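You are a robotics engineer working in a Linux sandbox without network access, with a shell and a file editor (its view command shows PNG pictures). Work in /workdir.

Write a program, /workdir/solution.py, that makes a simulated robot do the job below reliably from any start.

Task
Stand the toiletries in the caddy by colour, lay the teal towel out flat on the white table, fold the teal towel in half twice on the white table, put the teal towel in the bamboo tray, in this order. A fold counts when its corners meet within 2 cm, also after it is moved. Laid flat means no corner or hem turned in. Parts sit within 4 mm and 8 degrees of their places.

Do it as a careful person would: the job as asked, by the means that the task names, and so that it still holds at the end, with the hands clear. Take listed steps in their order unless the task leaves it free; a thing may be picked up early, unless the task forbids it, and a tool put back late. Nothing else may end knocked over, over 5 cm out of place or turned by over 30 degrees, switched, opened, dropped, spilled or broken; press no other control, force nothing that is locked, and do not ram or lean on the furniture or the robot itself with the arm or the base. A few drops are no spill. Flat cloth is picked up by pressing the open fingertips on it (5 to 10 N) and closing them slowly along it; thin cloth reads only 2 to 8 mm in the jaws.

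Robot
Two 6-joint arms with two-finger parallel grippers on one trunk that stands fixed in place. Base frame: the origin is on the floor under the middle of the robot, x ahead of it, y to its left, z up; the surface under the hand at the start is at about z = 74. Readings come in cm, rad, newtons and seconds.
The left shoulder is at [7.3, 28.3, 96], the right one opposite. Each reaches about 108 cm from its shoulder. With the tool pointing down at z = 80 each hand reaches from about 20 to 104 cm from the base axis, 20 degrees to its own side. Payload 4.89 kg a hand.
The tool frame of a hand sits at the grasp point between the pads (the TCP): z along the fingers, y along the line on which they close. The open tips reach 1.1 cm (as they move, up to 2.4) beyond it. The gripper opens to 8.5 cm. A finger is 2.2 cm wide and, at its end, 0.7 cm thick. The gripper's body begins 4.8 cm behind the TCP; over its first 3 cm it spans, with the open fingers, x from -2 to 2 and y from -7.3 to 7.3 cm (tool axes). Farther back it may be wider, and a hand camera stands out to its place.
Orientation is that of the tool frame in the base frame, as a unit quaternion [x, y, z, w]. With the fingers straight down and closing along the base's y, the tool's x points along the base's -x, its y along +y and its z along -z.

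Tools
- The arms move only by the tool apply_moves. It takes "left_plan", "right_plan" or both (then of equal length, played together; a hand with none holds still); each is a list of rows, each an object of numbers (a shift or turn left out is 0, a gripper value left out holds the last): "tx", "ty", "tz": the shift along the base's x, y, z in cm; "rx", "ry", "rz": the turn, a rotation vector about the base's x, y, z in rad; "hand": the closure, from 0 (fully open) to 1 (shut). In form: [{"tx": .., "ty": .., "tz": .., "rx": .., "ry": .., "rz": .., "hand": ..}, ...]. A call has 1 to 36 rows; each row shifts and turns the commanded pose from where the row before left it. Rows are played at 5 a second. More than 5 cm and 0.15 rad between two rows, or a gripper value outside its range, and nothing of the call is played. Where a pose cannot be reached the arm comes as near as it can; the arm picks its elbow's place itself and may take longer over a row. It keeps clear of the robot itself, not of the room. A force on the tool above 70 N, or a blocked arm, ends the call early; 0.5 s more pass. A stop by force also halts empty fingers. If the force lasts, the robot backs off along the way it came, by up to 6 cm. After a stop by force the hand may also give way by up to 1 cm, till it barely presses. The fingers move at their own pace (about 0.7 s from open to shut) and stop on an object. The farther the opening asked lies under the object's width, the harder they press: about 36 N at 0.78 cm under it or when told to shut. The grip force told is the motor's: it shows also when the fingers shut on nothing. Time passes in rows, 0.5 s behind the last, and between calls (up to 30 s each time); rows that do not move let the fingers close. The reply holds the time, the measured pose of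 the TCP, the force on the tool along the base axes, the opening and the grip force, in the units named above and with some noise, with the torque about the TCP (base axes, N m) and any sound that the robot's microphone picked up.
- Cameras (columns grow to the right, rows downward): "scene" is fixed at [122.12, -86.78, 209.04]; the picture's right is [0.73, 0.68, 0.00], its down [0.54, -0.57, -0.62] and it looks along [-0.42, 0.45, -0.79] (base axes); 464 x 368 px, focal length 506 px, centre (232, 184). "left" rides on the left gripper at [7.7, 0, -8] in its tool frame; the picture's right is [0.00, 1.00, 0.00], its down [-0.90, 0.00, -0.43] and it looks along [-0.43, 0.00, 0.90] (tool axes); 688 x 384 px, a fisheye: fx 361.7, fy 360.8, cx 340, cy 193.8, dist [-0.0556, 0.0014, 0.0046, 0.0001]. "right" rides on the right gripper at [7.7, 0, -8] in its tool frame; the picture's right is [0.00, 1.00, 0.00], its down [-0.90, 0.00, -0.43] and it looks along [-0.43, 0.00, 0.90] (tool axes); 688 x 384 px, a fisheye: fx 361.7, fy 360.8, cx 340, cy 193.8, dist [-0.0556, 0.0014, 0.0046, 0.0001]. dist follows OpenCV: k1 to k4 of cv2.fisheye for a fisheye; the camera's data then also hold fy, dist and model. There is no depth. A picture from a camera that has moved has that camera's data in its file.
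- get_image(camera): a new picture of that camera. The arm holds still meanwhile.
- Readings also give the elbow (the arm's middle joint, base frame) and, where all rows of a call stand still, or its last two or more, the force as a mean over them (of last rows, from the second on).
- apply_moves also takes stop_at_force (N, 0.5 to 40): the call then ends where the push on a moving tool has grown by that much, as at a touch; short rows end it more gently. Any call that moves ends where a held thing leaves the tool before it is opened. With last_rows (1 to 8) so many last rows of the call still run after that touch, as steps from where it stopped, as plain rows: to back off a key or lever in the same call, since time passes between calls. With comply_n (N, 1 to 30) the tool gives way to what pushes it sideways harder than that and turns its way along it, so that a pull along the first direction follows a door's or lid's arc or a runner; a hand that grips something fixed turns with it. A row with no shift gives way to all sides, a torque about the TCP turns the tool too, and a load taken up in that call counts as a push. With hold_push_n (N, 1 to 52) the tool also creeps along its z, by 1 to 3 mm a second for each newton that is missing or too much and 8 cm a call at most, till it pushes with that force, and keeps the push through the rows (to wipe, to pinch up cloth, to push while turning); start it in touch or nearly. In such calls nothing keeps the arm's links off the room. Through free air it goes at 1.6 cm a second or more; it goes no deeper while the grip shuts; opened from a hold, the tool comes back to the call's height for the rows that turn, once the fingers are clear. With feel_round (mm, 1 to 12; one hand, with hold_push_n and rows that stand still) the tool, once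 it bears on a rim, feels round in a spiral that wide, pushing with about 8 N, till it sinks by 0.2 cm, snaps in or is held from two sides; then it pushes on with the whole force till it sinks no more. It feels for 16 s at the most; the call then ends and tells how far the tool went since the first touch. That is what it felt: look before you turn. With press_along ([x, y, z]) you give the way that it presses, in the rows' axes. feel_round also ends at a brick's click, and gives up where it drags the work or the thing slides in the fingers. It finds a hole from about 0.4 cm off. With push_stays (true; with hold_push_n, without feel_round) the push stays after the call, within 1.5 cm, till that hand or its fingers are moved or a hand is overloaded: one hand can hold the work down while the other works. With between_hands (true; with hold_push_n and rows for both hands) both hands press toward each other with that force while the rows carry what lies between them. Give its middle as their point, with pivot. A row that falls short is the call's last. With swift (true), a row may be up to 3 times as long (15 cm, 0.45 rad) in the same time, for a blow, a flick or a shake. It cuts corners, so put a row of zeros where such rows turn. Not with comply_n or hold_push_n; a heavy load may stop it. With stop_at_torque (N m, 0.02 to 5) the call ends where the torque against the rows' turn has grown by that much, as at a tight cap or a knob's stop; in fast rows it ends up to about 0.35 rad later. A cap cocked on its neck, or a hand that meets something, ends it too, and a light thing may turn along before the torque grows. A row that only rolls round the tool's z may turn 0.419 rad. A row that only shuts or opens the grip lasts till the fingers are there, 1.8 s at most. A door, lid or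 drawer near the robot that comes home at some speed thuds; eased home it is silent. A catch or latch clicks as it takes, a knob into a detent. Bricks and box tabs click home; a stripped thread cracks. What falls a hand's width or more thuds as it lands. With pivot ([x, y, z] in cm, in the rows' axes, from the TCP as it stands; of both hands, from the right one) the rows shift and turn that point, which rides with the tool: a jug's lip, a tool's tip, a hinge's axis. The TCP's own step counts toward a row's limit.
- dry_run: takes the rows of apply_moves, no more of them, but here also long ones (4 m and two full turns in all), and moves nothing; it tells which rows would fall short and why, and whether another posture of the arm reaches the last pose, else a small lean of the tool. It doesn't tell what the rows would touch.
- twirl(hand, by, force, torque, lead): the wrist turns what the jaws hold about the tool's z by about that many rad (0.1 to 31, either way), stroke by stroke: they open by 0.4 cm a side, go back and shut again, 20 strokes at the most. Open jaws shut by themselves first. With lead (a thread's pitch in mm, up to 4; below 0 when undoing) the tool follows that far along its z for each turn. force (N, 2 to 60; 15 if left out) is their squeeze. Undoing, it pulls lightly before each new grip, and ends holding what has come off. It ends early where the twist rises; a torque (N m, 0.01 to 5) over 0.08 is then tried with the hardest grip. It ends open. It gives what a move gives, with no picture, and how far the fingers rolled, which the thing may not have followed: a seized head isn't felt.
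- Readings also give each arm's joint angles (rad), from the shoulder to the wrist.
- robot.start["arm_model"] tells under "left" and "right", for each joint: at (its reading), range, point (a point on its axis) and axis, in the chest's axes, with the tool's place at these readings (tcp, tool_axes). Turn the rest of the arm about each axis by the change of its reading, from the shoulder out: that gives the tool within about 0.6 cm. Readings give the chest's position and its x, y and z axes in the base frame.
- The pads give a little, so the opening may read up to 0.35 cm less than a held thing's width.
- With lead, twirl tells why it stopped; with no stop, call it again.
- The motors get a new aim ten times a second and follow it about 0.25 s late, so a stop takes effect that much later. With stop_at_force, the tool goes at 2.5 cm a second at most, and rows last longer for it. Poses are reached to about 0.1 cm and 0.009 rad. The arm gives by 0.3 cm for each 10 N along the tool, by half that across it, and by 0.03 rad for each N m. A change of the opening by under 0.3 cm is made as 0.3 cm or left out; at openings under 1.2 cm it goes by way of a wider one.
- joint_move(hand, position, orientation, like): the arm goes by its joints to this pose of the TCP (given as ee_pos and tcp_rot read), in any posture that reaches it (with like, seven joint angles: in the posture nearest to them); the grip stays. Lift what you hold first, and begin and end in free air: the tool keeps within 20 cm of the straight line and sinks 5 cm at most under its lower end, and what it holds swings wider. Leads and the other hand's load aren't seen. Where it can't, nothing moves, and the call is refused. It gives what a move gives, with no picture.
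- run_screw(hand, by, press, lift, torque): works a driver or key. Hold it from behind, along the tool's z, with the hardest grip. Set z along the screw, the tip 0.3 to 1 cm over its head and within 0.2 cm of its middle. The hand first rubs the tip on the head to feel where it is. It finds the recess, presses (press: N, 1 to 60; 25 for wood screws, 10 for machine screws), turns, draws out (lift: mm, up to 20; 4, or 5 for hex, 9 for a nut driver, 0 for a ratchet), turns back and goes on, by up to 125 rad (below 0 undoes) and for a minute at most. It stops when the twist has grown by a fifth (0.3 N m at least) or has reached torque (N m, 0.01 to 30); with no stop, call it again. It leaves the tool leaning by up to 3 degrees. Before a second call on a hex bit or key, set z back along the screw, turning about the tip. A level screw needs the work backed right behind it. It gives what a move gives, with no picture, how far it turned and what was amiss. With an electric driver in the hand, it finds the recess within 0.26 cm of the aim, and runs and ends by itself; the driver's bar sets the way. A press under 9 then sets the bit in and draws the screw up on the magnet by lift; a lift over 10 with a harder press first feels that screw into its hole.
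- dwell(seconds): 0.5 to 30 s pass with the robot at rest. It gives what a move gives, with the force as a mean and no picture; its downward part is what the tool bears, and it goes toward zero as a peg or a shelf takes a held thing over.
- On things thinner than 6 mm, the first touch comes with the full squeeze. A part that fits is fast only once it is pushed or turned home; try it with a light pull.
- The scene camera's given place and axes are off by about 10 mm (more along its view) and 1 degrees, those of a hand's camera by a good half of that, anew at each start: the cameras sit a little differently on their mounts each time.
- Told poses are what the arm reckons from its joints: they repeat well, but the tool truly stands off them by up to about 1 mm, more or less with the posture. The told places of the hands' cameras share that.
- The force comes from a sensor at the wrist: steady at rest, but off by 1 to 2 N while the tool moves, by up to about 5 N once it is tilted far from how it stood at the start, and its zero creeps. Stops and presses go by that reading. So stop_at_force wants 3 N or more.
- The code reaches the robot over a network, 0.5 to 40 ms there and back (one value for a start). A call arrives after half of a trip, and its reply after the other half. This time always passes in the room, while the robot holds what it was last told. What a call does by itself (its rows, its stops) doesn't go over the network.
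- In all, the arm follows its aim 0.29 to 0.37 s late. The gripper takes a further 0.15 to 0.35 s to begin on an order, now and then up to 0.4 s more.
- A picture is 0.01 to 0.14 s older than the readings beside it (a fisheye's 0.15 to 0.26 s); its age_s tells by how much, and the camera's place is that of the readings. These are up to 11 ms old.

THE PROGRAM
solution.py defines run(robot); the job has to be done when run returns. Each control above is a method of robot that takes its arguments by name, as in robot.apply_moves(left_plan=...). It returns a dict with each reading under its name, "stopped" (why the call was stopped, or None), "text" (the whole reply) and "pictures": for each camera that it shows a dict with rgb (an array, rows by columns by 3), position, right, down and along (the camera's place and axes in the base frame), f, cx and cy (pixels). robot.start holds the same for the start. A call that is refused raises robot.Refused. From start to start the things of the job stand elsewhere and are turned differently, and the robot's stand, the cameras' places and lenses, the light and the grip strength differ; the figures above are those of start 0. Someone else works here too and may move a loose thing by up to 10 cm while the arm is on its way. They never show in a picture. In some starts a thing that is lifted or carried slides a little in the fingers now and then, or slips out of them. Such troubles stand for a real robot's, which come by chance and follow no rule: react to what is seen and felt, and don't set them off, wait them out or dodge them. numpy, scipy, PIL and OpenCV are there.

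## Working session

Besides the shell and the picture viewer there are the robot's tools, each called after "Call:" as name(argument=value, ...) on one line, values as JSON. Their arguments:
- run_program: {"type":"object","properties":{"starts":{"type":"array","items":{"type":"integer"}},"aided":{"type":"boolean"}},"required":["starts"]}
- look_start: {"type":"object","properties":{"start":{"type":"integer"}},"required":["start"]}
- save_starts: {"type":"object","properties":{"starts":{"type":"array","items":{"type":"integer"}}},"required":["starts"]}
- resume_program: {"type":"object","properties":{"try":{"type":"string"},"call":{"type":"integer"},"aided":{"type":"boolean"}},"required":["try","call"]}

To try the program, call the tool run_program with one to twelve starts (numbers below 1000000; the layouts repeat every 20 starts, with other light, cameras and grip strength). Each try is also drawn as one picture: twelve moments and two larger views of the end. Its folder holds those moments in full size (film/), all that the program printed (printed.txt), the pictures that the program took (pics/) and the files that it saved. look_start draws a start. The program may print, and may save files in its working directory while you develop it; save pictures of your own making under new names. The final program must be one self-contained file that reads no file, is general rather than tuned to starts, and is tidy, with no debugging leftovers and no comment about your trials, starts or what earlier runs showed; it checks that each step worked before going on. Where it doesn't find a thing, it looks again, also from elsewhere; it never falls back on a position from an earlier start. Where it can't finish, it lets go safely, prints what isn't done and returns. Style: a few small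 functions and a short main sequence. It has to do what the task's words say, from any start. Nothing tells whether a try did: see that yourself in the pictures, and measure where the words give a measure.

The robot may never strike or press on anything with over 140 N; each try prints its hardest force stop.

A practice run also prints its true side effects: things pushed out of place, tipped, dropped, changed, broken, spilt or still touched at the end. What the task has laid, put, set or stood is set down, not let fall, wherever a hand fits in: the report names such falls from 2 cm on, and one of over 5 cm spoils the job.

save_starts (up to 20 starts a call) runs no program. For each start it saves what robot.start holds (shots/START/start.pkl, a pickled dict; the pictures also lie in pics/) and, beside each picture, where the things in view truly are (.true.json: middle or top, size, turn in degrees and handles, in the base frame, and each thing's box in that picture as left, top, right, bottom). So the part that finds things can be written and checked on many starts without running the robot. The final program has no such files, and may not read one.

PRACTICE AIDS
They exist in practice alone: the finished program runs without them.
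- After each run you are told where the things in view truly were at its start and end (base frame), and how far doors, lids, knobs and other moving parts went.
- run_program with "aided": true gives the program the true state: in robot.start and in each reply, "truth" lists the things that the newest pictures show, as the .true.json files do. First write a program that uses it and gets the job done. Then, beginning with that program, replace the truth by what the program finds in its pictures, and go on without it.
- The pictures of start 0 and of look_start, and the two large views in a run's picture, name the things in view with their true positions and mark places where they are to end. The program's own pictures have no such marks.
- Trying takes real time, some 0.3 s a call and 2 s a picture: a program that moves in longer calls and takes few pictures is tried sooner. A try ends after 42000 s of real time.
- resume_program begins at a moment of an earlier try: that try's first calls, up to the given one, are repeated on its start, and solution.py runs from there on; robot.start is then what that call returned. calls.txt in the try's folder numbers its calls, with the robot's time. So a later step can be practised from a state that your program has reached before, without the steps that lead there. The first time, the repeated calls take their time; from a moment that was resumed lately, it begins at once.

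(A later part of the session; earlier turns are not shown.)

```bash
cd /workdir; cat src/e_items.py
```

```text
# ---------------------------------------------------------------- getting to know the room

ASIDE = {LEFT: posed([48, 34], 114), RIGHT: posed([48, -42], 114)}
GRIP_HEIGHT = 4.2    # the fingertips, above a toiletry's foot
SQUEEZE = -0.6       # the least reckoned clearance with which the fingers still feel their way down


def survey(arms):
    """Find the table and what is on it, and learn how the hand cameras truly sit."""
    room = arms.room
    views = [View(arms.robot.start["pictures"][hand]) for hand in BOTH]
    for x, y, pitch in ((46, 23, 0.6), (58, 24, 0.3), (50, 16, 0.0), (42, 20, 0.3)):
        arms.move({hand: [posed([x, y * SIDE[hand]], 108, 0, pitch)] for hand in BOTH})
        views += [arms.look(hand) for hand in BOTH]
        find_table(room, views)
        find_vase(room, views)
        room.tray, room.caddy = find_tray(room, views), find_caddy(room, views[::2])
        if len(views) > 4 and room.tray is not None and room.caddy is not None:
            break
    else:
        raise Trouble("the tray or the caddy is not to be seen")
    calibrate(arms, RIGHT, ((45, 1.2, 0, 0), (30, 1.6, 0, 6), (32, 0, 0.44, -5), (35, -1.6, 0.7, 0)))
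    arms.travel({RIGHT: ASIDE[RIGHT]})
    views = views[::2] + calibrate(arms, LEFT, ((38, 0, 0.44, 0), (25, 2.0, 0.44, 7), (25, 0, 0.2, -7),
                                                (25, -0.8, 0, 7), (25, -2.0, 0.44, -7)))
    for view in views:
        view.remount(arms.mount[LEFT])
    for name in SIZES:
        remember(room, name, max((find_item(room, view, name) for view in views), key=lambda found: found[1])[0])
    cells = grid(room.low, room.high, 2.0)
    room.posts["towel"] = lifted(lifted(cells[evidence(views, "teal", lifted(cells, TABLE_Z + 1)) > 0], 1), TABLE_Z - 2)


def calibrate(arms, hand, stands):
    """Look at the caddy from these distances, yaws, pitches and offsets, and fit the camera's mount."""
    room = arms.room
    if hand == RIGHT:
        arms.travel({LEFT: posed([66, 28], 112)})
    for _ in range(3):
        views = [arms.inspect(hand, on_caddy(room.caddy, [0, 0]) + aside * lifted(unit(yaw + np.pi / 2), 0),
                              distance, yaw, pitch) for distance, yaw, pitch, aside in stands]
        frame = find_caddy(room, views[-2:])
        frame, mount, counts = fit_caddy(views, room.caddy if frame is None else frame, np.zeros(6), (20, 10, 4, 2))
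        log("cal", hand, mount[:3], np.degrees(mount[3:]), counts, caddy_error(frame))  #D
        if max(counts) > 90:
            set_caddy(room, frame)
        if sorted(counts)[1] > 90:
            arms.mount[hand] = mount
            return views
    raise Trouble(f"the {hand} camera does not get a good look at the caddy")


def set_caddy(room, frame):
    room.caddy = frame
    room.posts["caddy"] = box_posts(frame, CADDY_SIZE, CADDY_TOP, 1.8)
    for name, item in room.items.items():
        if item.seated:
            remember(room, name, seat(room, name))


def remember(room, name, item):
    room.items.pop(name, None) if item is None else room.items.update({name: item})
    room.posts[name] = np.zeros((0, 4)) if item is None else item.posts()


def seat(room, name):
    """The toiletry as it stands in its own place in the caddy."""
    item = Item(name, on_caddy(room.caddy, [PLACES[name], 0], CADDY_FLOOR),
                Rotation.from_euler("z", room.caddy[2]).as_matrix())
    item.seated = True
    return item


def track_caddy(arms, view):
    """Correct the caddy's place by this view, or look for it anew. Returns whether it was where expected."""
    room = arms.room
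    frame, _, (count,) = fit_caddy([view], room.caddy, reaches=(6, 3, 2))
    log("   caddy", count, caddy_error(frame))  #D
    if count >= 40:
        set_caddy(room, frame)
        return True
    for yaw in (0, 1.2, -1.2):
        view = arms.inspect(LEFT, on_caddy(room.caddy, [0, 0]), 40, yaw, 0.2, floor=CRUISE_Z + 3)
        frame = find_caddy(room, [view])
        if frame is not None:
            frame, _, (count,) = fit_caddy([view], frame)
            if count >= 50:
                there = norm(frame - room.caddy) < 0.5
                set_caddy(room, frame)
                return there
    raise Trouble("the caddy is not to be seen")


def locate(arms, name):
    """Find a toiletry on the table and fix its place from two sides: where it was last seen, else anywhere."""
    room = arms.room
    spots = [[x, y] for y in (0.8, 0.55, 0.25) for x in (0.25, 0.7)] * TABLE_SIZE + room.low
    stands = [(lifted(spot, TABLE_Z), 42, 0) for spot in spots]
    if name in room.items:
        stands = [(room.items[name].middle(), distance, yaw) for distance, yaw in ((23, 0.7), (38, -0.5))] + stands
    for point, distance, yaw in stands:
        views = [arms.inspect(LEFT, point, distance, yaw, -0.1)]
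        item = find_item(room, views[0], name)[0]
        for turn in (-1.5, 1.5, -0.7):
            if item is None:
                break
            views.append(arms.inspect(LEFT, item.middle(), 22, yaw + turn, -0.1))
            again = find_item(room, views[-1], name)[0]
            for guess in (again, item) if again else (item,):
                both, score = fit_item(views[-2:], guess, (6, 4, 2))
                log("   both", round(score, 2), both.stands(), item_error(both))  #D
                if score > 0.42 and (both.stands() or again and not (item.stands() or again.stands())):
                    remember(room, name, both if both.stands() or name == SOAP else right_way_round(views[-2:], both))
                    return room.items[name]
            item = again or item
    raise Trouble(f"the {name} toiletry is not to be seen")


# ---------------------------------------------------------------- standing the toiletries in the caddy

def way_down(arms, item, poses, widths):
    """For each pose that grips this item, the clearance on the way down to it with these openings."""
    but = (item.name, "caddy") if item.seated else (item.name,)
    return np.array([min(arms.room.clearance(LEFT, [raised(pose, up) for up in (0, 3, 7, 13)], width, but).min(), 1.6)
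                     for pose, width in zip(poses, np.broadcast_to(widths, len(poses)))])


def upright_grips(item, pitch):
    """Poses that grip a standing item at this pitch, and the width that each holds."""
    step = np.pi / 2 if item.name == SOAP else np.pi / 12
    yaws = np.arange(-np.pi, np.pi, step) + heading(item.axes[:, 0]) % step * (item.name == SOAP)
    across = np.abs(np.sin(yaws - heading(item.axes[:, 0]))) > 0.7
    return posed(item.foot[:2], item.foot[2] + GRIP_HEIGHT, yaws, pitch), np.where(across, item.size[0], item.size[1])


def plan_grip(arms, item, pitches=(0, 0.2, 0.4, -0.2, 0.6, -0.4)):
    """The best way to take a standing item and put it in its place: clearance, both poses and the width held."""
    best, goal = None, seat(arms.room, item.name)
    for pitch in pitches:
        (takes, widths), (puts, put_widths) = upright_grips(item, pitch), upright_grips(goal, pitch)
        take_gaps, put_gaps = way_down(arms, item, takes, widths + 2.2), way_down(arms, goal, puts, put_widths + 1.0)
        gaps = np.minimum.outer(take_gaps, put_gaps) - 9 * np.not_equal.outer(widths, put_widths)
        turns = np.abs(np.subtract.outer(takes[:, 3], puts[:, 3])) + np.abs(takes[:, 3:4]) + np.abs(puts[:, 3])
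        scores = gaps + 0.2 * np.add.outer(take_gaps, put_gaps) - 0.8 * abs(pitch) - 0.04 * turns - 0.1 * put_widths
        i, j = np.unravel_index(scores.argmax(), scores.shape)
        if best is None or scores[i, j] > best[0]:
            best = scores[i, j], gaps[i, j], takes[i], puts[j], widths[i]
    return best[1:]


def holds(arms, width):
    return abs(arms.width(LEFT) - width + 0.1) < 0.45


def let_go(arms, width):
    """Open a little, so that the item can right itself between the fingers, and rise."""
    arms.grip([LEFT], [width + 0.3] * 3 + [width + 1.0])
    arms.move({LEFT: [at_height(arms.pose[LEFT], max(CRUISE_Z, arms.pose[LEFT][2]))]}, step=2.0)


def take(arms, item, pose, width):
    """Grip the item, if a last look finds it still in its place. Returns whether it is held."""
    opening = min(width + 2.2, OPEN)
    arms.travel({LEFT: raised(pose, 9)}, width=opening)
    seen, score = fit_item([arms.look(LEFT)], item, (8, 4, 2))
    log("   over", round(score, 2), item_error(seen))  #D
    if score < 0.12 or norm(seen.middle() - item.middle()) > 0.7:
        return False
    if not arms.move({LEFT: [pose]}, step=1.5, stop_at_force=5):
        arms.grip([LEFT], np.linspace(width + 1.4, width - 0.8, 6))
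        log("   grip", arms.width(LEFT), width)  #D
        if holds(arms, width):
            return True
    let_go(arms, opening - 1.0)
    return False


def set_down(arms, pose, width):
    """Set the held item on the table by this pose, or else where the hand is, feeling for the table."""
    if holds(arms, width):
        with contextlib.suppress(Trouble):
            arms.travel({LEFT: raised(pose, 3)}, step=2.5)
    if holds(arms, width):
        arms.move({LEFT: [at_height(arms.pose[LEFT], min(pose[2], arms.pose[LEFT][2]) - 1)]}, step=0.2, stop_at_force=4)
    let_go(arms, width)


def rim_contact(arms):
    """Press the held item lightly on what stops it, and tell from the torque where on its foot that is."""
    loads = []
    for by in (-0.13, 0.55):
        arms.move({LEFT: [raised(arms.pose[LEFT], by)]})
        arms.reply = arms.robot.dwell(seconds=0.5)
        loads.append(np.r_[arms.force(LEFT), arms.reply["left_ft_torque"]])
    force, torque = np.split(loads[0] - loads[1], 2)
    foot = TIP * tool_axes(arms.pose[LEFT])[:, 2] - GRIP_HEIGHT * UP
    log("      load", force, torque)  #D
    return np.cross(UP, 100 * torque - np.cross(foot, force))[:2] / max(force[2], 1) * (force[2] > 1)


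def ease_in(arms, name, pose, width):
    """Lower the item into its hole; where it meets the rim, lift it and shift away from there."""
    rim = pose[2] + CADDY_TOP - CADDY_FLOOR
    pose, last = raised(pose, -0.5), np.zeros(2)
    for _ in range(14):
        arms.move({LEFT: [at_height(pose, arms.pose[LEFT][2])]})
        arms.move({LEFT: [pose]}, step=0.15, stop_at_force=4)
        log("   down", round(arms.pose[LEFT][2] - rim, 2), truth_offset(name))  #D
        if not holds(arms, width):
            return False
        if arms.pose[LEFT][2] < rim - 1.0:
            arms.grip([LEFT], [width - 0.8] * 3, hold_push_n=4, press_along=[0, 0, -1])
            return True
        contact = turned(rim_contact(arms), -arms.room.caddy[2]) / SIZES[name][:2]
        away = -contact / (norm(contact) + 1e-6)
        log("      away", away, contact)  #D
        pose[:2] += turned(away * (0.17 if away @ last > 0.7 else 0.1), arms.room.caddy[2])
        last = away
    arms.move({LEFT: [at_height(arms.pose[LEFT], CRUISE_Z)]}, step=2.0)
    return False


def square_up(arms, soap, width):
    """Close once on the two faces of the soap that are not this far apart: that sets it true to the hand."""
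    poses, widths = map(np.concatenate, zip(*(upright_grips(soap, pitch) for pitch in (0, 0.3, -0.3))))
    gaps = way_down(arms, soap, poses, widths + 2.2) - 9 * (widths == width)
    k = np.argmax(gaps - np.abs(poses[:, 3:5]) @ [0.04, 0.8])
    if gaps[k] > 0.3 and take(arms, soap, poses[k], widths[k]):
        let_go(arms, widths[k])


def line_up(arms, name, put, width):
    """Bring the held item down to just over its hole, looking at the caddy twice. Returns the pose that seats it."""
    room, yaw = arms.room, put[3] - arms.room.caddy[2]
    arms.travel({LEFT: at_height(put, CRUISE_Z)}, step=2.2)
    for above in (5.0, 1.3):
        if not (holds(arms, width) and track_caddy(arms, arms.look(LEFT))):
            raise Trouble("the toiletry has slipped or the caddy has moved")
        put = np.r_[seat(room, name).at([0, 0, GRIP_HEIGHT]), put[3] + wrap(room.caddy[2] + yaw - put[3]), put[4:]]
        arms.move({LEFT: [at_height(put, arms.pose[LEFT][2])]}, step=2.2)
        arms.move({LEFT: [at_height(put, CADDY_TOP + GRIP_HEIGHT + above)]}, step=1.0, stop_at_force=5)
    return put


def stow(arms, item):
    """Take a standing item to its place in the caddy, or else put it back. Returns whether it went home."""
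    gap, pose, put, width = plan_grip(arms, item)
    log(item.name, item_error(item), "gap", round(gap, 2), pose, put, width)  #D
    if gap < SQUEEZE:
        raise Trouble(f"there is no room to take the {item.name} toiletry")
    if item.name == SOAP:
        square_up(arms, item, width)
    if not take(arms, item, pose, width):
        return False
    with contextlib.suppress(Trouble):
        if ease_in(arms, item.name, line_up(arms, item.name, put, width), width):
            let_go(arms, width)
            return True
    set_down(arms, pose, width)
    return False


def plan_righting(arms, item, width, lean, sense):
    """Clearance and poses to take a lying item by a grip that leans toward its top and to set it on a free spot.

    From a good lean it is swung upright; else it is laid there so that it can be taken that way next.
    """
    room, point, upright = arms.room, item.at([0, 0, GRIP_HEIGHT - 0.8]), lean > 0.3
    pose = posed(point[:2], max(TABLE_Z + 0.5 + 0.8 * abs(lean), point[2] - 0.6),
                 heading(sense * item.axes[:, 2]), sense * lean)
    spots = grid([35, -10], [80, 40], 5).reshape(-1, 2)
    z, pitch = (TABLE_Z + GRIP_HEIGHT - 0.8, sense * (lean - np.pi / 2)) if upright else pose[[2, 4]]
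    puts = posed(spots[np.argsort(-room.free_gap(spots))[:16], None], z, np.arange(-3, 3.1, 0.5), pitch).reshape(-1, 6)
    then = raised(puts, 7) if upright else posed(puts[:, :2], z + 0.7, puts[:, 3], sense * 0.8)
    gaps = np.min([room.clearance(LEFT, poses, width + 1, [item.name]) for poses in (puts, raised(puts, 14), then)], 0)
    k = np.argmax(np.minimum(gaps, 3) + 0.3 * np.minimum(room.free_gap(puts[:, :2]), 10)
                  - 0.05 * norm(puts[:, :2] - [55, 15]) - 0.1 * abs(puts[:, 3] - pose[3]))
    return min(way_down(arms, item, [pose], width + 2.2)[0], gaps[k]), upright, pose, puts[k]


def stand_up(arms, item):
    """Set a lying item on its foot, or at least move it to where that can be done."""
    width = item.size[1 if abs(item.axes[2, 0]) > 0.7 else 0]
    plans = [plan_righting(arms, item, width, lean, sense) for lean in (0.8, 0.6, 0.4, 0, -0.3, -0.6) for sense in (1, -1)]
    gap, upright, pose, put = max(plans, key=lambda plan: min(plan[0], 1.2) + 0.8 * plan[1])
    log(item.name, "lies", item_error(item), "gap", round(gap, 2), pose, put)  #D
    if gap < SQUEEZE:
        raise Trouble(f"there is no room to take the {item.name} toiletry")
    if take(arms, item, pose, width):
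        set_down(arms, put, width)
        remember(arms.room, item.name, Item(item.name, lifted(put[:2], TABLE_Z), np.eye(3)))


def is_seated(arms, name):
    """Whether the item's colour shows where it would stand in the caddy, from one side or the other."""
    for turn in (np.pi / 2, -np.pi / 2, np.pi / 2):
        view = arms.inspect(LEFT, seat(arms.room, name).middle(), 24, wrap(arms.room.caddy[2] + turn), 0.0)
        if track_caddy(arms, view):
            item = seat(arms.room, name)
            facing = item.size[0] / 2 * unit(heading(view.position - item.foot))
            body = item.foot + np.linspace([[0, 0, 0.6], [*facing, 3.2]], [[0, 0, 3], [*facing, 0.68 * item.size[2]]], 9)
            seen = fit_item([view], item, (4, 2))[0]
            log("   seated", evidence([view], name, body).T.ravel().round(1), seen.foot - item.foot, truth_offset(name))  #D
            if (evidence([view], name, body) > 0.3).sum() >= 4 and norm(seen.foot - item.foot) < 0.6:
                return True
    return False


def stand_toiletries(arms):
    """Put each toiletry in its place, those that are easy to get at first, and try again where it fails."""
    room, tries = arms.room, dict.fromkeys(SIZES, 0)

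    def ease(name):
        item = room.items.get(name)
        return (min(plan_grip(arms, item)[0], 1.0) if item and item.stands() else 0) - 0.3 * tries[name]

    while left := [name for name in SIZES if name not in room.items or not room.items[name].seated]:
        name = max(left, key=ease)
        tries[name] += 1
        if tries[name] > 12:
            raise Trouble(f"the {name} toiletry would not go into the caddy")
        try:
            item = locate(arms, name)
            if not item.stands():
                stand_up(arms, item)
            elif stow(arms, item):
                remember(room, name, seat(room, name))
        except Trouble as trouble:
            log("TROUBLE", trouble)  #D
            tries[name] += 3
            if is_seated(arms, name):
                remember(room, name, seat(room, name))
        if name in room.items and room.items[name].seated and not is_seated(arms, name):
            remember(room, name, None)
```

```bash
cd /workdir; cat src/f_towel.py src/g_cloth.py
```

```text
# ---------------------------------------------------------------- seeing the towel

TOWEL = np.array([27.5, 41.0])
THICKNESS = 0.55
CELL = 0.2
WATCHING = {LEFT: posed([52, 17], 114, 0, 0.35), RIGHT: posed([66, -17], 112, 0, 0.2)}


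def table_view(arms, camera, view=None):
    """A picture in which all that the other arm and the tall things cover counts as not seen."""
    view = view or arms.look(camera)
    posts = np.vstack(list(arms.room.posts.values()))
    posts = posts[posts[:, 3] > TABLE_Z + 3]
    balls = [np.c_[posts[:, :2], TABLE_Z + share * (posts[:, 3] - TABLE_Z - posts[:, 2] / 2), posts[:, 2] * 1.2]
             for share in (0.4, 0.6, 0.8, 1)]
    balls += [part[0] + [0, 0, 0, 1.5] for hand in BOTH
              for part in arm_shape(hand, arms.pose[hand], OPEN)[hand == camera:2]]
    for *middle, radius in np.vstack(balls):
        if (middle - view.position) @ view.axes[2] > 0:
            size = 1.1 * view.picture["f"] * radius / norm(middle - view.position)
            cv2.circle(view.clear, view.project(middle).astype(int).tolist(), int(size) + 1, 0, -1)
    return view


class Cloth:
    """The towel as it shows from above: the cells that it covers, its outline (anticlockwise) and its corners."""

    def __init__(self, room, views, z):
        self.origin, self.z = room.low - 5, z
        points = lifted(grid(self.origin, room.high + 5, CELL), z)
        votes = weights = best = 0
        for view in views:
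            rays = view.position - points
            sight = view.sample(view.clear, points) * rays[..., 2] / norm(rays)
            weight = sight ** 6 / norm(rays) ** 2
            votes, weights = votes + weight * view.sample(view.colour("teal"), points), weights + weight
            best = np.maximum(best, sight)
        covered = ndimage.gaussian_filter(votes / (weights + 1e-12), 1) > 0.5
        covered = cv2.morphologyEx(covered.astype(np.uint8), cv2.MORPH_OPEN, np.ones((3, 3)))
        lines = cv2.findContours(covered, cv2.RETR_EXTERNAL, cv2.CHAIN_APPROX_NONE)[0]
        line = max(lines, key=cv2.contourArea, default=np.zeros((1, 1, 2), np.int32))
        self.area = cv2.contourArea(line) * CELL ** 2
        self.mask = cv2.drawContours(0 * covered, [line], 0, 1, -1)
        self.sight = ndimage.minimum_filter(best, 9)[line[:, 0, 1], line[:, 0, 0]]
        self.outline = ndimage.gaussian_filter1d(self.origin + CELL * line[:, 0, ::-1], 1, axis=0, mode="wrap")
        self.middle = self.origin + CELL * np.argwhere(self.mask).mean(0)
        back, ahead = (np.roll(self.outline, steps, 0) - self.outline for steps in (14, -14))
        self.angles = (heading(back) - heading(ahead)) % (2 * np.pi)
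        self.inward = unit(heading(ahead) + self.angles / 2)
        self.corners = np.nonzero((self.angles == ndimage.minimum_filter1d(self.angles, 25, mode="wrap"))
                                  & (self.angles < 2.4))[0]

    def between(self, first, last):
        """The outline from one of its points on to another."""
        return np.roll(self.outline, -first, 0)[:(last - first) % len(self.outline) + 1]

    def bulge(self, first, last):
        """How far the outline strays from the straight line between two of its points."""
        part = self.between(first, last) - self.outline[first]
        return np.abs(turned(part, -heading(part[-1]))[:, 1]).max()

    def rectangle(self):
        """The four corners, if the outline has just four straight sides that meet squarely; else None."""
        four = np.sort(sorted(self.corners, key=lambda k: self.angles[k])[:4])
        if len(four) < 4 or max(self.bulge(a, b) for a, b in zip(four, np.roll(four, -1))) > 1.3:
            return None
        corners = self.outline[four] - 0.25 * self.inward[four]
        directions = heading(np.roll(corners, -1, 0) - corners)
        square = np.abs(wrap(directions - np.roll(directions, 1) - np.pi / 2)).max() < 0.16
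        return corners if square and np.abs(self.angles[four] - np.pi / 2).max() < 0.45 else None

    def box(self):
        """Four corners, anticlockwise, each as far out along both sides as the outline reaches near it."""
        middle, _, degrees = cv2.minAreaRect(np.float32(self.outline))
        own = turned(self.outline - middle, -np.radians(degrees))
        corners = [sign * (sign * own[own @ sign > (own @ sign).max() - 2]).max(0)
                   for sign in np.array([[1, 1], [-1, 1], [-1, -1], [1, -1]])]
        return middle + turned(corners, np.radians(degrees))

    def drift(self, view, xy):
        """How far the cloth round xy lies from where it was seen, and the area that does not match even so."""
        first = np.round((xy - self.origin) / CELL).astype(int)
        points = self.origin + CELL * (first + grid([-60, -60], [61, 61], 1))
        seen = evidence([view], "teal", lifted(points, self.z)).astype(np.float32)
        known = np.pad(self.mask, 68)[first[0]:first[0] + 137, first[1]:first[1] + 137]
        fits = cv2.matchTemplate(2 * known.astype(np.float32) - 1, seen, cv2.TM_CCORR)
        shifts = -CELL * grid([-8, -8], [9, 9], 1)
        misses = (np.abs(seen).sum() - fits) / 2 * CELL ** 2 + 0.8 * norm(shifts)
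        return shifts.reshape(-1, 2)[misses.argmin()], misses.min()


def see_towel(arms):
    """Look the table over from above, till the whole outline of the towel has been seen steeply."""
    room = arms.room
    arms.travel(WATCHING)
    arms.grip(BOTH, [OPEN])
    views = [table_view(arms, hand) for hand in BOTH]
    spots = list(room.low + TABLE_SIZE * [[0.25, 0.25], [0.25, 0.7], [0.7, 0.25], [0.7, 0.7]])
    for _ in range(7):
        cloth = Cloth(room, views, TABLE_Z + 1)
        log("   cloth", len(views), round(cloth.area), round(cloth.sight.min(), 2))  #D
        if cloth.area > 100 and cloth.sight.min() > 0.75:
            break
        spot = cloth.outline[cloth.sight.argmin()] if cloth.area > 100 or not spots else spots.pop(0)
        hand = LEFT if spot[1] > 0 else RIGHT
        views.append(table_view(arms, hand, arms.inspect(hand, lifted(spot, TABLE_Z), 42 + len(views), 0, 0.3)))
    if cloth.area < 100:
        raise Trouble("the towel is not to be seen")
    layers = min(TOWEL.prod() / cloth.area, 4)
    return Cloth(room, views, room.ground(cloth.middle) + 0.1 + layers * THICKNESS / 2)


def sides(corners):
    return norm(np.roll(corners, -1, 0) - corners)


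def facing(corners, toward):
    """A box's corners, anticlockwise, beginning with the two that lie this way."""
    corners = corners[np.argsort(heading(corners - corners.mean(0)))]
    return np.roll(corners, -np.argmax(np.sin(heading(np.roll(corners, -1, 0) - corners) - toward)), 0)


# ---------------------------------------------------------------- holding cloth

PINCH = 4.6          # the opening with which the fingertips are set on the cloth
LOW = TABLE_Z + 0.9  # fingertips that hold cloth just off the table
HOVER = TABLE_Z + 9
ARMS_APART = 0.5
SCOOP_ROLL = 0.35


def way_gaps(arms, hand, ways, width):
    """The least clearance along each of many ways."""
    return arms.room.clearance(hand, ways.reshape(-1, 6), width).reshape(ways.shape[:2]).min(1)


def variants(xy, heights, yaw, rolls=0.0):
    """Ways that take the fingertips through these places, with the hand turned by half turns and leaning."""
    return np.array([posed(xy, heights, flipped, pitch, rolls * np.cos(flipped - yaw))
                     for flipped in wrap(yaw, np.pi) + np.array([0, np.pi, -np.pi]) for pitch in (0, 0.15, -0.15, 0.3, -0.3)])


def assign(arms, grips, width, choices=BOTH):
    """All clear ways to give each grip, an array of ways to choose from, a hand and one of them; best first."""
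    found = []
    for hands in itertools.permutations(choices, len(grips)):
        short = []
        for hand, ways in zip(hands, grips):
            gaps = np.minimum(way_gaps(arms, hand, ways, width), 2.0)
            costs = 4 * np.abs(ways[:, 0, 4]) + 0.15 * np.abs(ways[:, :, 3]).max(1)
            costs += 0.004 * norm(ways[:, :, :2] - [20, 42 * SIDE[hand]]).max(1)
            short.append([(gaps[k], costs[k], ways[k]) for k in np.argsort(costs) if gaps[k] > 0.3])
        for choice in itertools.product(*short):
            gaps, costs, ways = zip(*choice)
            ways = dict(zip(hands, ways))
            gap = min(*gaps, arms_gap(*(ways.get(hand, ASIDE[hand]) for hand in BOTH), width).min() - ARMS_APART)
            found += [(sum(costs) - gap, ways)] if gap > 0.3 else []
    return [ways for _, ways in sorted(found, key=lambda entry: entry[0])]


def touch(arms, cloth, poses, opening):
    """Set the open fingertips on the cloth, if it still lies as it was seen. Returns whether it did."""
    arms.travel({hand: at_height(poses[hand], HOVER) if hand in poses else ASIDE[hand] for hand in BOTH},
                floor=HOVER + 3, width=opening)
    drifts = [cloth.drift(table_view(arms, hand), pose[:2]) for hand, pose in poses.items()]
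    log("   drift", [(d[0].round(1).tolist(), round(d[1])) for d in drifts])  #D
    if max(miss for _, miss in drifts) > (25 if cloth.area > 450 else 50):
        return False
    for (hand, pose), (shift, _) in zip(poses.items(), drifts):
        arms.move({hand: [at_height(pose + posed(shift), HOVER - 2)]})
        arms.move({hand: [at_height(pose + posed(shift), TABLE_Z + 0.4 - set_back(opening))]}, step=0.3, stop_at_force=5)
    return True


def pinch(arms, cloth, poses):
    """Press the open fingertips on the cloth and close them slowly along it. Returns whether all then hold it."""
    hands = list(poses)
    if not touch(arms, cloth, poses, PINCH):
        return False
    arms.grip(hands, [PINCH] * 3 + list(np.linspace(PINCH, 0, 10)) + [0], hold_push_n=7, press_along=[0, 0, -1])
    log("   pinch", [(hand, round(arms.pose[hand][2], 1), arms.width(hand)) for hand in hands])  #D
    if not arms.reply["stopped"]:
        arms.move({hand: [raised(arms.pose[hand], 1.5)] for hand in hands}, step=0.8)
        if holds_cloth(arms, hands):
            return True
    release(arms, hands, smooth=True)
    return False


def pinned(pin, widths, rolls):
    """For these openings and rolls, the poses that keep the upper fingertip where the rolled pose pin is."""
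    poses = posed(pin[:2], *pin[2:5], np.sign(pin[5]) * rolls)
    axes, widths = tool_axes(poses), np.asarray(widths)[..., None]
    poses[..., :3] += set_back(widths) * axes[..., 2] - np.sign(pin[5]) * widths / 2 * axes[..., 1]
    return poses


def scoop(arms, cloth, pins, depth, gap):
    """Take all layers at an edge: one fingertip pins them so deep inside it, the other closes along the table.

    Returns whether the cloth still lay as it was seen.
    """
    opening, paths = depth + 1.0, {}
    firsts = {hand: pinned(pin, opening, 0.03) for hand, pin in pins.items()}
    if not touch(arms, cloth, firsts, opening):
        return False
    widths = np.r_[opening, np.linspace(opening, gap, int(3 * (opening - gap)) + 1), gap]
    for hand, pin in pins.items():
        pin, spans = pin + (arms.pose[hand] - firsts[hand]) * [1, 1, 1, 0, 0, 0], np.maximum(widths, 1.0)
        thickness = pin[2] - arms.room.ground(pin[:2]) - 1.1 * abs(pin[4]) - 0.22
        log("   stack", thickness, arms.force(hand))  #D
        paths[hand] = pinned(raised(pin, -0.1), spans, np.clip(thickness / (spans + 0.7), 0.03, SCOOP_ROLL))
    arms.move({hand: path[:1] for hand, path in paths.items()})
    arms.play(paths, widths[1:])
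    log("   scooped", [arms.reply[hand + "_grip_force"] for hand in pins])  #D
    if loose := [hand for hand in pins if arms.reply[hand + "_grip_force"] < Q['firm']]:
        arms.grip(loose, [gap - 0.32] * 2)
    return True


def holds_cloth(arms, hands):
    return all(0.12 < arms.width(hand) < 3 for hand in hands)


def release(arms, hands, opening=PINCH, slide=0 * UP, smooth=False):
    """Open, sliding this way, and rise. To smooth a pinched fold out, the fingertips bear on it as they part."""
    widths = list(np.linspace(1.2, opening + 0.6, int(opening) + 2))
    if smooth:
        arms.grip(hands, [0] * 4 + widths, slide, hold_push_n=3, press_along=[0, 0, -1])
    arms.grip(hands, widths[-1:] if smooth else widths, slide)
    arms.move({hand: way_out(arms.pose[hand]) for hand in hands}, step=2.0)


def way_out(pose):
    """Back along the fingers, then up, the roll undone."""
    back = np.r_[-tool_axes(pose)[:, 2], 0, 0, 0]
    return [pose + back, pose + 2 * back, pose + 3.5 * back, (pose + 3.5 * back) * [1, 1, 1, 1, 1, 0] + posed([0, 0], 5.5)]


def stretch(arms, most=2.5):
    """Draw the hands apart till the cloth between them is taut."""
    apart = posed(unit(heading(arms.pose[LEFT] - arms.pose[RIGHT])))
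    span = norm((arms.pose[LEFT] - arms.pose[RIGHT])[:2])  #D
    arms.move({hand: [arms.pose[hand] + most * SIDE[hand] * apart] for hand in BOTH}, step=0.12, stop_at_force=4)
    log("   stretch", span, norm((arms.pose[LEFT] - arms.pose[RIGHT])[:2]), (arms.force(RIGHT) - arms.force(LEFT)) @ apart[:3] / 2)  #D


# ---------------------------------------------------------------- laying the towel out

GOING = np.array([0, 1 / 3, 2 / 3, 1, 1, 1, 1, 1])   # at each pose of a way: the share of the way to its start,
DRAWN = np.array([0, 0, 0, 0, 0.1, 0.4, 0.75, 1])    # and that of drawing the cloth out from there


def free_stretches(room, hang, breadth):
    """Rows of start, direction, length and merit for drawing out cloth that hangs so long and so broad.

    Best is a long stretch, square to the table, that leaves the cloth where the hands have the most room.
    """
    roomy = (room.low + room.high) / 2 * [0.5, 1] + [25, -1]
    starts = grid(room.low + 3, room.high, 2.5).reshape(-1, 2)
    starts = starts[(room.free_gap(starts) > 4) & (starts[:, 0] < 85) & (np.abs(starts[:, 1]) < 40)]
    angles, found = np.arange(-np.pi, np.pi, np.pi / 12), []
    for extra in (10, 5, 1):
        swept = grid([-1, -0.5], [hang + extra + 4.1, 0.51], np.array([(hang + extra + 5) / 10, 1 / 8]))
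        swept = np.array([turned(swept.reshape(-1, 2) * [1, breadth], angle) for angle in angles])
        gaps = room.free_gap(starts[:, None, None] + swept).min(2)
        away = norm(starts[:, None] + (extra + hang / 2) * unit(angles) - roomy)
        merit = np.minimum(gaps, 4) + 0.1 * extra - 0.12 * away + 0.6 * np.cos(4 * angles) * (breadth in TOWEL)
        i, j = np.nonzero(gaps > 1)
        found.append(np.c_[starts[i], angles[j], np.full(len(i), hang + extra), merit[i, j]])
    return np.vstack(found)


def drawing_ways(poses, options, heights):
    """Ways, by option and hand, that lift the cloth, bring it over the start, turning as one, and draw it out."""
    here, starts, turns = poses[:, :2].mean(0), options[:, None, :2], GOING * options[:, 5:]
    pulls = options[:, 3:4] * unit(options[:, 2])
    middles = here + GOING[:, None] * (starts - here) + DRAWN[:, None] * pulls[:, None]
    return np.stack([posed(middles + norm(pose[:2] - here) * unit(heading(pose[:2] - here) + turns),
                           heights, pose[3] + turns, pose[4]) for pose in poses], 1)


def plan_drawing(arms, poses, options, ahead, period, heights):
    """The ways for the best of these stretches that the hands can follow from their poses, or None.

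    Without turning, the hands would have to draw toward ahead, give or take period.
    """
    room, hands = arms.room, list(poses)
    turns = wrap(options[:, 2] - ahead, period)
    options = np.c_[options, turns][np.argsort(0.5 * np.abs(turns) - options[:, 4])][:4000]
    best = -np.inf, None
    for first in range(0, len(options), 100):
        ways = drawing_ways(np.array(list(poses.values())), options[first:first + 100], heights)
        under = np.linspace(ways[:, 0, 1:3, :2], ways[:, -1, 1:3, :2], 5, axis=1).reshape(len(ways), 10, 2)
        clear = room.post_gap(lifted(lifted(under, TABLE_Z + 7), 3)) > 1
        for k, hand in enumerate(hands):
            leans = np.array([ways[:, k] + posed([0, 0], pitch=lean * (GOING - DRAWN)) for lean in (0, 0.6, -0.6)])
            gaps = np.minimum(way_gaps(arms, hand, np.concatenate(leans), 1).reshape(3, -1), [[2], [1.9], [1.9]])
            ways[:, k] = leans[gaps.argmax(0), np.arange(len(ways))]
            clear &= gaps.max(0) > 1
        for way in ways[clear][:8]:
            gap = arms.clearance(dict(zip(hands, np.hstack([way, raised(way[:, -1:], 9)]))), 1, ASIDE)
            best = max(best, (gap - first / 500, dict(zip(hands, way))), key=lambda plan: plan[0]) if gap > 0.3 else best
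            if best[0] > 0.9 - first / 250:
                return best[1]
    return best[1]


def holds_to_try(cloth, let_go_at, tries):
    """Where to take the towel up next, best first: the corners, the length that will hang, and its breadth.

    Best is a straight edge as long as one of the towel's own, by both of its ends. Failing that, the two
    ends of a diagonal, or else a single tip: from either, the towel falls open further.
    """
    found = []
    doubt = {k: 3 * max(cloth.angles[k] - 1.75, 0) + 1.5 * max(1.3 - cloth.angles[k], 0)
             + 1.5 * (norm(let_go_at - cloth.outline[k]) < 7).any() for k in cloth.corners}
    for a, b in itertools.permutations(cloth.corners, 2):
        length, bulge = norm(cloth.outline[a] - cloth.outline[b]), cloth.bulge(a, b)
        for edge, other in (TOWEL, TOWEL[::-1]):
            if -3.5 < length - edge < 1.5 and bulge < 3 and cloth.area > 380:
                found.append((10 - doubt[a] - doubt[b] - bulge - 0.6 * abs(length - edge), (a, b), other - 3, edge))
        if a < b and length > norm(TOWEL) - 5 and tries % 4 != 3:
            found.append((4.5 - 0.5 * (doubt[a] + doubt[b]) - 0.3 * abs(length - norm(TOWEL)), (a, b), 24, length))
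    for k in cloth.corners:
        far = norm(let_go_at - cloth.outline[k]).min() if len(let_go_at) else norm(cloth.outline[k] - cloth.middle)
        found.append((0.03 * far - 1 - 0.5 * abs(cloth.angles[k] - 1.5), (k,), norm(TOWEL) - 3, 18))
    log("   holds", [(round(float(f[0]), 1), [cloth.outline[k].round(0).tolist() for k in f[1]]) for f in sorted(found, reverse=True)[:4]])  #D
    return [hold[1:] for hold in sorted(found, reverse=True)]


def plan_spread(arms, cloth, corners, hang, breadth):
    """Ways for hands that pinch the cloth at these corners and draw it out, or None."""
    points = [cloth.outline[k] + (1.9 + max(1.5 - cloth.angles[k], 0)) * cloth.inward[k] for k in corners]
    yaw = heading(points[1] - points[0] if len(points) == 2 else cloth.inward[corners[0]])
    ahead, period = yaw - np.pi / 2 * (len(points) - 1), 2 * np.pi if breadth in TOWEL else np.pi
    heights = LOW + np.interp(GOING + DRAWN, [0, 1, 2], [12, hang + 1.5, 0])
    options = free_stretches(arms.room, hang, breadth)
    for ways in assign(arms, [variants(xy, (LOW, HOVER, heights[0]), yaw) for xy in points], PINCH)[:4]:
        ways = plan_drawing(arms, {hand: way[0] for hand, way in ways.items()}, options, ahead, period, heights)
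        log("   plan", np.round(points, 1).tolist(), ways and {h: w[[0, 3, -1]].round(1).tolist() for h, w in ways.items()}, ways and round(arms.clearance(ways, 1, ASIDE), 1))  #D
        if ways:
            return ways
    return None


def draw_out(arms, ways):
    """Lift the held cloth till it hangs still, taut between the hands, draw it out along the ways and let go."""
    arms.move({hand: way[:4] for hand, way in ways.items()}, step=2.5)
    if len(ways) == 2 and holds_cloth(arms, ways):
        stretch(arms)
    arms.robot.dwell(seconds=1.5)
    arms.move({hand: way[4:] + posed((arms.pose[hand] - way[3])[:2]) for hand, way in ways.items()}, step=1.8)
    toward = heading(sum(way[-1] - way[3] for way in ways.values()))
    release(arms, list(ways), PINCH, lifted(0.6 * unit(toward), 0), smooth=True)


def spread(arms, cloth, let_go_at, tries):
    """Take the towel up and draw it out over the table once. Returns where the hands let go of it."""
    for hold in holds_to_try(cloth, let_go_at, tries):
        if ways := plan_spread(arms, cloth, *hold):
            if pinch(arms, cloth, {hand: way[0] for hand, way in ways.items()}):
                draw_out(arms, ways)
            return np.array([arms.pose[hand][:2] for hand in ways])
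    raise Trouble("there is no way to take the towel up")
```

```bash
cd /workdir; cat src/h_fold.py src/i_main.py; cat dev/build.sh; cat dev/dbg.py | head -80
```

```text
# ---------------------------------------------------------------- folding the towel

# How deep an edge is held, how far from its ends, with what gap and roll; how far beyond the other edge each hand
# aims it and how far aside, for the layers shift as they bend; how high it is let go, and with what opening.
Fold = collections.namedtuple("Fold", "depth inset gap roll beyond aside height opening")
FIRST_FOLD = Fold(depth=3.8, inset=2.0, gap=0.8, roll=0.05, beyond=(0.9, 0.5), aside=0.8, height=1.1, opening=3.0)
SECOND_FOLD = Fold(depth=4.7, inset=5.0, gap=1.1, roll=0.25, beyond=(1.8,), aside=0.0, height=1.5, opening=3.6)
DRAG_DEPTH = 3.0
Q = dict(firm=3)  #D


def halved(corners, toward):
    """The corners of a box once it is folded in half this way."""
    a, b, c, d = facing(corners, toward)
    return np.array([a, b, (b + c) / 2, (a + d) / 2])


def plan_fold(arms, corners, fold, toward, other):
    """Ways for the hands that lay an edge over on the opposite one, which lies toward, or None; and their last roll.

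    Each begins over the edge and goes on where the hand has shut. The other fold is made toward other.
    """
    a, b, c, d = facing(corners, toward + np.pi)
    along, over = unit(heading(b - a)), unit(heading(c + d - a - b))
    shares = np.array([0, 0, 0.03, 0.25, 0.45, 0.55, 0.75, 0.9, 1])
    ends = sorted(([a, d] + fold.inset * along, [b, c] - fold.inset * along), key=lambda end: -end[0] @ unit(other))
    lines = [(first + fold.depth * over, last + fold.aside * unit(other) - (fold.depth - beyond) * over)
             for (first, last), beyond in zip(ends, fold.beyond)]
    arch = 0.85 * np.minimum(shares, 1 - shares) * norm(lines[0][0] - lines[0][1]) + [11, 0, 1.5, 1.5, 0, 0, 0, 0, 0]
    landing = np.outer(np.arange(len(shares)) == 0, -(fold.depth + 1) / 2 * over)
    for roll in (0.8, 0.65, 0.5):
        rolls = np.r_[0, np.interp(shares[1:], [0, 0.5, 1], [-fold.roll, 0.1, roll])]
        grips = [variants(p + np.outer(shares, q - p) + landing, LOW + fold.height * shares + arch,
                          heading(over) + np.pi / 2, rolls) for p, q in lines]
        for ways in assign(arms, grips, PINCH)[:1]:
            return ways, roll
    return None, 0


def curves(start, angle, end, last_angle):
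    """Smooth lines from a place and direction to another, as rows of x, y and direction; short and gentle ones first."""
    t, found = np.linspace(0, 1, 25)[:, None], []
    for lead, trail in itertools.product((5, 12, 22, 35), repeat=2):
        points = np.array([start, start + lead * unit(angle), end - trail * unit(last_angle), end])[:, None]
        for _ in range(2):
            points = (1 - t) * points[:-1] + t * points[1:]
        found.append(lifted((1 - t) * points[0] + t * points[1], np.unwrap(heading(points[1] - points[0]))))
    steps = np.diff(found, axis=1)
    return np.array(found)[np.argsort((norm(steps[..., :2]) + 150 * steps[..., 2] ** 2 / norm(steps[..., :2])).sum(1))]


def plan_drag(arms, corners, ahead):
    """The right hand's way that draws the folded towel, by its end that lies ahead, into the tray; or None.

    It begins over that end. The towel trails the hand round to the tray's far end and over its rim.
    """
    room, (a, b, c, d) = arms.room, facing(corners, ahead)
    ahead, length, inward = heading(a + b - c - d), norm(a + b - c - d) / 2, wrap(room.tray[2], np.pi) + np.pi
    trail, rim = 0.7 * length - DRAG_DEPTH, room.tray[:2] - TRAY_SIZE[0] / 2 * unit(inward)
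    onward = np.array([1, 0.5 * length + 10, 0.5 * length + 19])
    for curve in curves(0.15 * (a + b) + 0.35 * (c + d), ahead, rim - (3 + 0.7 * length) * unit(inward), inward):
        xy = curve[:, :2] + trail * unit(curve[:, 2])
        edges = np.array([p + side * norm(a - b) / 2 * unit(curve[:, 2] + np.pi / 2) for p in (curve[:, :2], xy) for side in (1, -1)])
        xy = np.vstack([xy[0] + (DRAG_DEPTH + 1) / 2 * unit(ahead), xy[0], xy, xy[-1] + np.outer(onward, unit(inward))])
        heights = TABLE_Z + np.r_[12, 0.9, [3] * len(curve), 5.5, 5.5, 2.2]
        ways = variants(xy, heights, ahead + np.pi / 2, np.r_[0, [SCOOP_ROLL] * (len(xy) - 3), 0.1, -0.15])
        ways[..., 3] += np.pad(curve[:, 2] - curve[0, 2], (2, 3), "edge")
        if room.free_gap(edges).min() > 0 and np.abs(np.diff(curve[:, 2])).max() < 0.8:
            for choice in assign(arms, [ways[np.abs(ways[:, 0, 4]) < 0.2]], PINCH, [RIGHT])[:1]:
                return choice
    return None


def plan_folds(arms, corners):
    """The directions of the two folds, across the short side first, that leave the hands the most room; or None."""
    long, best = heading(np.diff(corners, axis=0)[sides(corners)[:2].argmax()]), (0, None)
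    for first, second in itertools.product((long + np.pi / 2, long - np.pi / 2), (long, long + np.pi)):
        half = halved(corners, first)
        ease = plan_fold(arms, corners, FIRST_FOLD, first, second)[1] * plan_fold(arms, half, SECOND_FOLD, second, first)[1]
        if ease > best[0] and (ways := plan_drag(arms, halved(half, second), second + np.pi)):
            ease -= 0.02 * np.abs(np.diff(ways[RIGHT][:, 3])).sum()
            best = max(best, (ease, (first, second)), key=lambda plan: plan[0])
    return best[1]


def take_edge(arms, cloth, plan, depth, gap):
    """Scoop the towel up where the ways from plan(corners) begin, looking again if it was moved. Returns the ways."""
    for _ in range(3):
        ways = plan(cloth.box())
        if ways and scoop(arms, cloth, {hand: way[1] for hand, way in ways.items()}, depth, gap):
            DEBUG(arms, "pinched", list(ways), ways=[w[[0, 1, -1]].round(2) for w in ways.values()], who=list(ways))  #D
            return ways
        cloth = see_towel(arms)
    raise Trouble("the hands cannot get at the towel's edge")


def fold_in_half(arms, cloth, fold, toward, other):
    """Lay one half of the towel over on the other."""
    TRACK(3 - len(fold.beyond), cloth.middle, toward, other, box=cloth.box())  #D
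    ways = take_edge(arms, cloth, lambda corners: plan_fold(arms, corners, fold, toward, other)[0], fold.depth, fold.gap)
    arms.move({hand: way[2:] for hand, way in ways.items()}, step=1.6)
    DEBUG(arms, "down", list(ways))  #D
    release(arms, list(ways), fold.opening, 0.3 * UP)


def draw_to_tray(arms, cloth, ahead):
    """Draw the folded towel into the tray by its closed end, which lies ahead. Returns how far that turned it."""
    room = arms.room
    tray = find_tray(room, [arms.inspect(RIGHT, lifted(room.tray[:2], TABLE_Z), 42)])
    room.tray = room.tray if tray is None else tray
    TRACK(3, cloth.middle, 0, 0, tray=room.tray)  #D
    way = take_edge(arms, cloth, lambda corners: plan_drag(arms, corners, ahead), DRAG_DEPTH, 0)[RIGHT]
    TRACK(4, cloth.middle, way[-1, 3] - way[0, 3], 0)  #D
    if not arms.move({RIGHT: way[2:-3]}, step=2.0, persist=False):
        DEBUG(arms, "runin", [RIGHT], turn=np.abs(np.diff(way[:, 3])).sum())  #D
        arms.move({RIGHT: way[-3:]}, step=1.5, persist=False)
    DEBUG(arms, "down", [RIGHT])  #D
    release(arms, [RIGHT], 3.4)
    return arms.pose[RIGHT][3] - way[0, 3]


# ---------------------------------------------------------------- checking the folds

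def hem_ends(shade):
    """For each cell, how sharply the brightness falls from row to row, all along a line that ends there."""
    wide, narrow = (ndimage.gaussian_filter(shade, (blur, 3), (1, 0)) for blur in (8, 1.5))
    lines = (cv2.line(np.zeros((31, 101)), (50, 15), (0, row), 1) for row in range(3, 28, 2))
    fall = np.minimum(wide - narrow, 0.04)
    return np.max([cv2.filter2D(fall, -1, line / line.sum(), borderType=cv2.BORDER_CONSTANT) for line in lines], 0)


def layer_corners(view, corner, axes, z):
    """At this corner of the folded towel: the top layer's own corner, and those that stick out farthest."""
    cells = grid([-10, -10], [2, 2], 0.06)
    points = lifted(corner + cells @ axes, z)
    teal = cv2.morphologyEx(view.sample(view.colour("teal"), points), cv2.MORPH_CLOSE, np.ones((7, 7)))
    cloth = ndimage.binary_opening(teal > 0.5, np.ones((3, 3)))
    if cloth.mean() < 0.2:
        raise Trouble("the towel's corner is not to be seen")
    shade = np.log(view.sample(view.value, points) + 0.05)
    shade = teal * shade + (1 - teal) * (np.median(shade[cloth]) - 0.6)
    ends = np.minimum(hem_ends(shade), hem_ends(shade.T).T) * ndimage.minimum_filter(view.sample(view.clear, points), 25)
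    top = cells.reshape(-1, 2)[np.argmax((ends > 0.027) + ends - 0.01 * cells.sum(-1))]
    outermost = cells[cloth][np.argmax(cells[cloth] @ unit(np.array([0.35, 0.8, 1.2])).T, 0)]
    return corner + np.vstack([top, outermost]) @ axes


def see_corners(arms, cloth, toward, other):
    """Look from right above at the towel's corner that lies these two ways. Returns the layers' corners there."""
    corners = cloth.box()
    k = np.argmax(corners @ (unit(toward) + unit(other)))
    hand, idle = BOTH if corners[k, 1] > 3 else BOTH[::-1]
    z = 2 * cloth.z - arms.room.ground(cloth.middle) - 0.3
    arms.travel({idle: ASIDE[idle]})
    view = arms.inspect(hand, lifted(corners[k], z), 24, floor=TABLE_Z + 7)
    KEEP(arms, view, hand, cloth, k)  #D
    return layer_corners(view, corners[k], unit(heading(corners[k] - corners[[k - 1, k - 3]])), z)


def see_folded(arms, size):
    """The towel, if it now fills a box of this size."""
    cloth = see_towel(arms)
    DONE(cloth)  #D
    log("   SIZE", sides(cloth.box()), round(cloth.area))  #D
    if np.abs(np.sort(sides(cloth.box())) - np.repeat(size, 2) - 0.6).max() > 1.8 or cloth.area < 0.9 * size.prod():
        raise Trouble("the towel does not lie neatly folded")
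    return cloth


def check_meeting(corners, limit):
    log("   CHECK", norm(corners - corners[:, None]).max())  #D
    if norm(corners - corners[:, None]).max() > limit:
        raise Trouble("the towel's corners do not meet")


# ---------------------------------------------------------------- the job

MEETING_LIMITS = (1.7, 1.7, 1.7, 1.8, 1.8, 1.9, 2.0, 2.0)   # try by try, how far apart the corners may be seen to lie


def lay_flat(arms):
    """Spread the towel till it lies flat with room to fold it. Returns it and the directions of the two folds."""
    arms.room.posts.pop("towel", None)
    let_go_at = np.zeros((0, 2))
    for tries in range(20):
        cloth = see_towel(arms)
        corners, least = cloth.rectangle(), np.repeat(TOWEL, 2) - (1.0 if tries < 4 else 1.8)
        SEEN(cloth, tries)  #D
        if tries and corners is not None and (np.sort(sides(corners)) > least).all():
            if directions := plan_folds(arms, cloth.box()):
                return cloth, directions
        let_go_at = spread(arms, cloth, let_go_at, tries)
    raise Trouble("the towel would not lie flat")


def fold_twice(arms, cloth, first, second, limit):
    """Fold the flat towel these two ways, and see that its corners meet within limit. Returns it."""
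    fold_in_half(arms, cloth, FIRST_FOLD, first, second)
    cloth = see_folded(arms, TOWEL / [2, 1])
    for end in (second + np.pi, second):
        lower = see_corners(arms, cloth, first, end)
        check_meeting(lower, limit + 0.4)
    fold_in_half(arms, cloth, SECOND_FOLD, second, first)
    cloth = see_folded(arms, TOWEL / 2)
    lowest = lower - FIRST_FOLD.aside / 2 * unit(second)
    check_meeting(np.vstack([lowest, lower, see_corners(arms, cloth, first, second)]), limit + 0.2)
    return cloth


def put_in_tray(arms, cloth, first, second, limit):
    """Take the towel, folded these two ways, into the tray, and see that its corners still meet within limit."""
    for _ in range(3):
        first, second = draw_to_tray(arms, cloth, second + np.pi) + np.array([first, second])
        cloth = see_folded(arms, TOWEL / 2)
        if in_box(cloth.outline, arms.room.tray, TRAY_SIZE).all():
            return check_meeting(see_corners(arms, cloth, first, second), limit)
    raise Trouble("the towel would not go into the tray")


def see_to_towel(arms, limit):
    """Lay the towel flat, fold it twice and put it in the tray."""
    cloth, directions = lay_flat(arms)
    cloth = fold_twice(arms, cloth, *directions, limit)
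    put_in_tray(arms, cloth, *directions, limit)


def check_toiletries(arms):
    """Look whether each toiletry still stands in its place, and put back any that does not."""
    for name in SIZES:
        if not is_seated(arms, name):
            remember(arms.room, name, None)
    stand_toiletries(arms)


def free_hands(arms):
    """Set down whatever a hand still holds, and take both hands up and out of the way."""
    with contextlib.suppress(Trouble, arms.robot.Refused):
        arms.note(arms.robot.dwell(seconds=0.5), BOTH)
        for hand in BOTH:
            if arms.reply[hand + "_grip_force"] > 5:
                arms.move({hand: [at_height(arms.pose[hand], LOW)]}, step=0.4, stop_at_force=4)
                release(arms, [hand], 5.5)
        arms.travel(ASIDE)


def attempt(arms, what, step, tries=((), ())):
    """Do a step, with the arguments of one try after another, till it works. Returns whether it did, or says why not."""
    for arguments in tries:
        try:
            step(arms, *arguments)
            return True
        except (Trouble, arms.robot.Refused) as trouble:
            log("TROUBLE", what, trouble)  #D
            reason = trouble
            free_hands(arms)
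    print(f"Not done: {what}, as {reason}.")
    return False


def run(robot):
    arms = Arms(robot, Room())
    if attempt(arms, "the whole job", survey):
        stood = attempt(arms, "standing the toiletries in the caddy", stand_toiletries)
        attempt(arms, "folding the towel and putting it in the tray", see_to_towel, zip(MEETING_LIMITS))
        if stood:
            attempt(arms, "keeping the toiletries in the caddy", check_toiletries)
    free_hands(arms)
#!/bin/sh
# usage: build.sh [extra files]  -> solution.py ; also dev/lib.py (sources only)
cd /workdir; cat src/*.py > dev/lib.py; cat src/*.py "$@" > solution.py


# ---- dev only
import time as _time, traceback as _tb
np.set_printoptions(precision=2, suppress=True, linewidth=220)
_NAMES = {'teal': 'shampoo miniature', 'orange': 'shower gel miniature', 'purple': 'lotion miniature', 'yellow': 'after-sun miniature', 'pink': 'wrapped soap'}
_S = {'T': {}, 't': 0, 'n': 0, 't0': _time.time(), 'pic': 0}
class _Spy:
    def __init__(s, r):
        s._r = r; s.start = r.start; s.Refused = r.Refused; s._note(r.start)
    def _note(s, rep):
        if isinstance(rep, dict):
            _S['t'] = rep.get('time', _S['t'])
            for t in rep.get('truth') or []: _S['T'].setdefault(t['name'], {}).update(t)
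    def __getattr__(s, k):
        f = getattr(s._r, k)
        def g(*a, **kw):
            rep = f(*a, **kw); _S['n'] += 1; s._note(rep)
            if k == 'apply_moves' and rep.get('stopped') and 'stop_at_force' not in kw: log('!! stopped', rep['stopped'])
            return rep
        return g
def log(*a):
    with open('log.txt', 'a') as f: print(f"{_S['n']}/{_S['t']:.0f}", *[(np.round(x, 2) if isinstance(x, float) else [int(v) for v in x] if isinstance(x, list) and x and isinstance(x[0], np.integer) else x) for x in a], file=f)
def caddy_error(c):
    t = _S['T'].get('caddy')
    return t and np.r_[c[:2] - t['centre'][:2], np.degrees(wrap(c[2] - np.radians(t['yaw'])))]
def item_error(it):
    t = _S['T'].get(_NAMES[it.name])
    return t and (str(np.round(it.middle() - t['centre'], 2)) + (f" tilt{t['tilt']}" if t['tilt'] else ''))
def truth_offset(name):
    t, c = _S['T'].get(_NAMES[name]), _S['T'].get('caddy')
    return t and c and (np.r_[turned(np.subtract(t['centre'][:2], c['centre'][:2]), -np.radians(c['yaw'])) - [PLACES[name], 0], t['foot_top_z'][0] - 74], t['tilt'], (t['yaw'] - c['yaw']) % 180 if name == 'pink' else '')
def towel_truth():
    t = _S['T'].get('teal towel')
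    return t and np.array(t['own_corners'])
_run = run
def run(robot):
    try: _run(_Spy(robot))
    except Exception: log(_tb.format_exc()); print('EXC', _tb.format_exc()[-300:])
    log('wall', round(_time.time() - _S['t0']))
```

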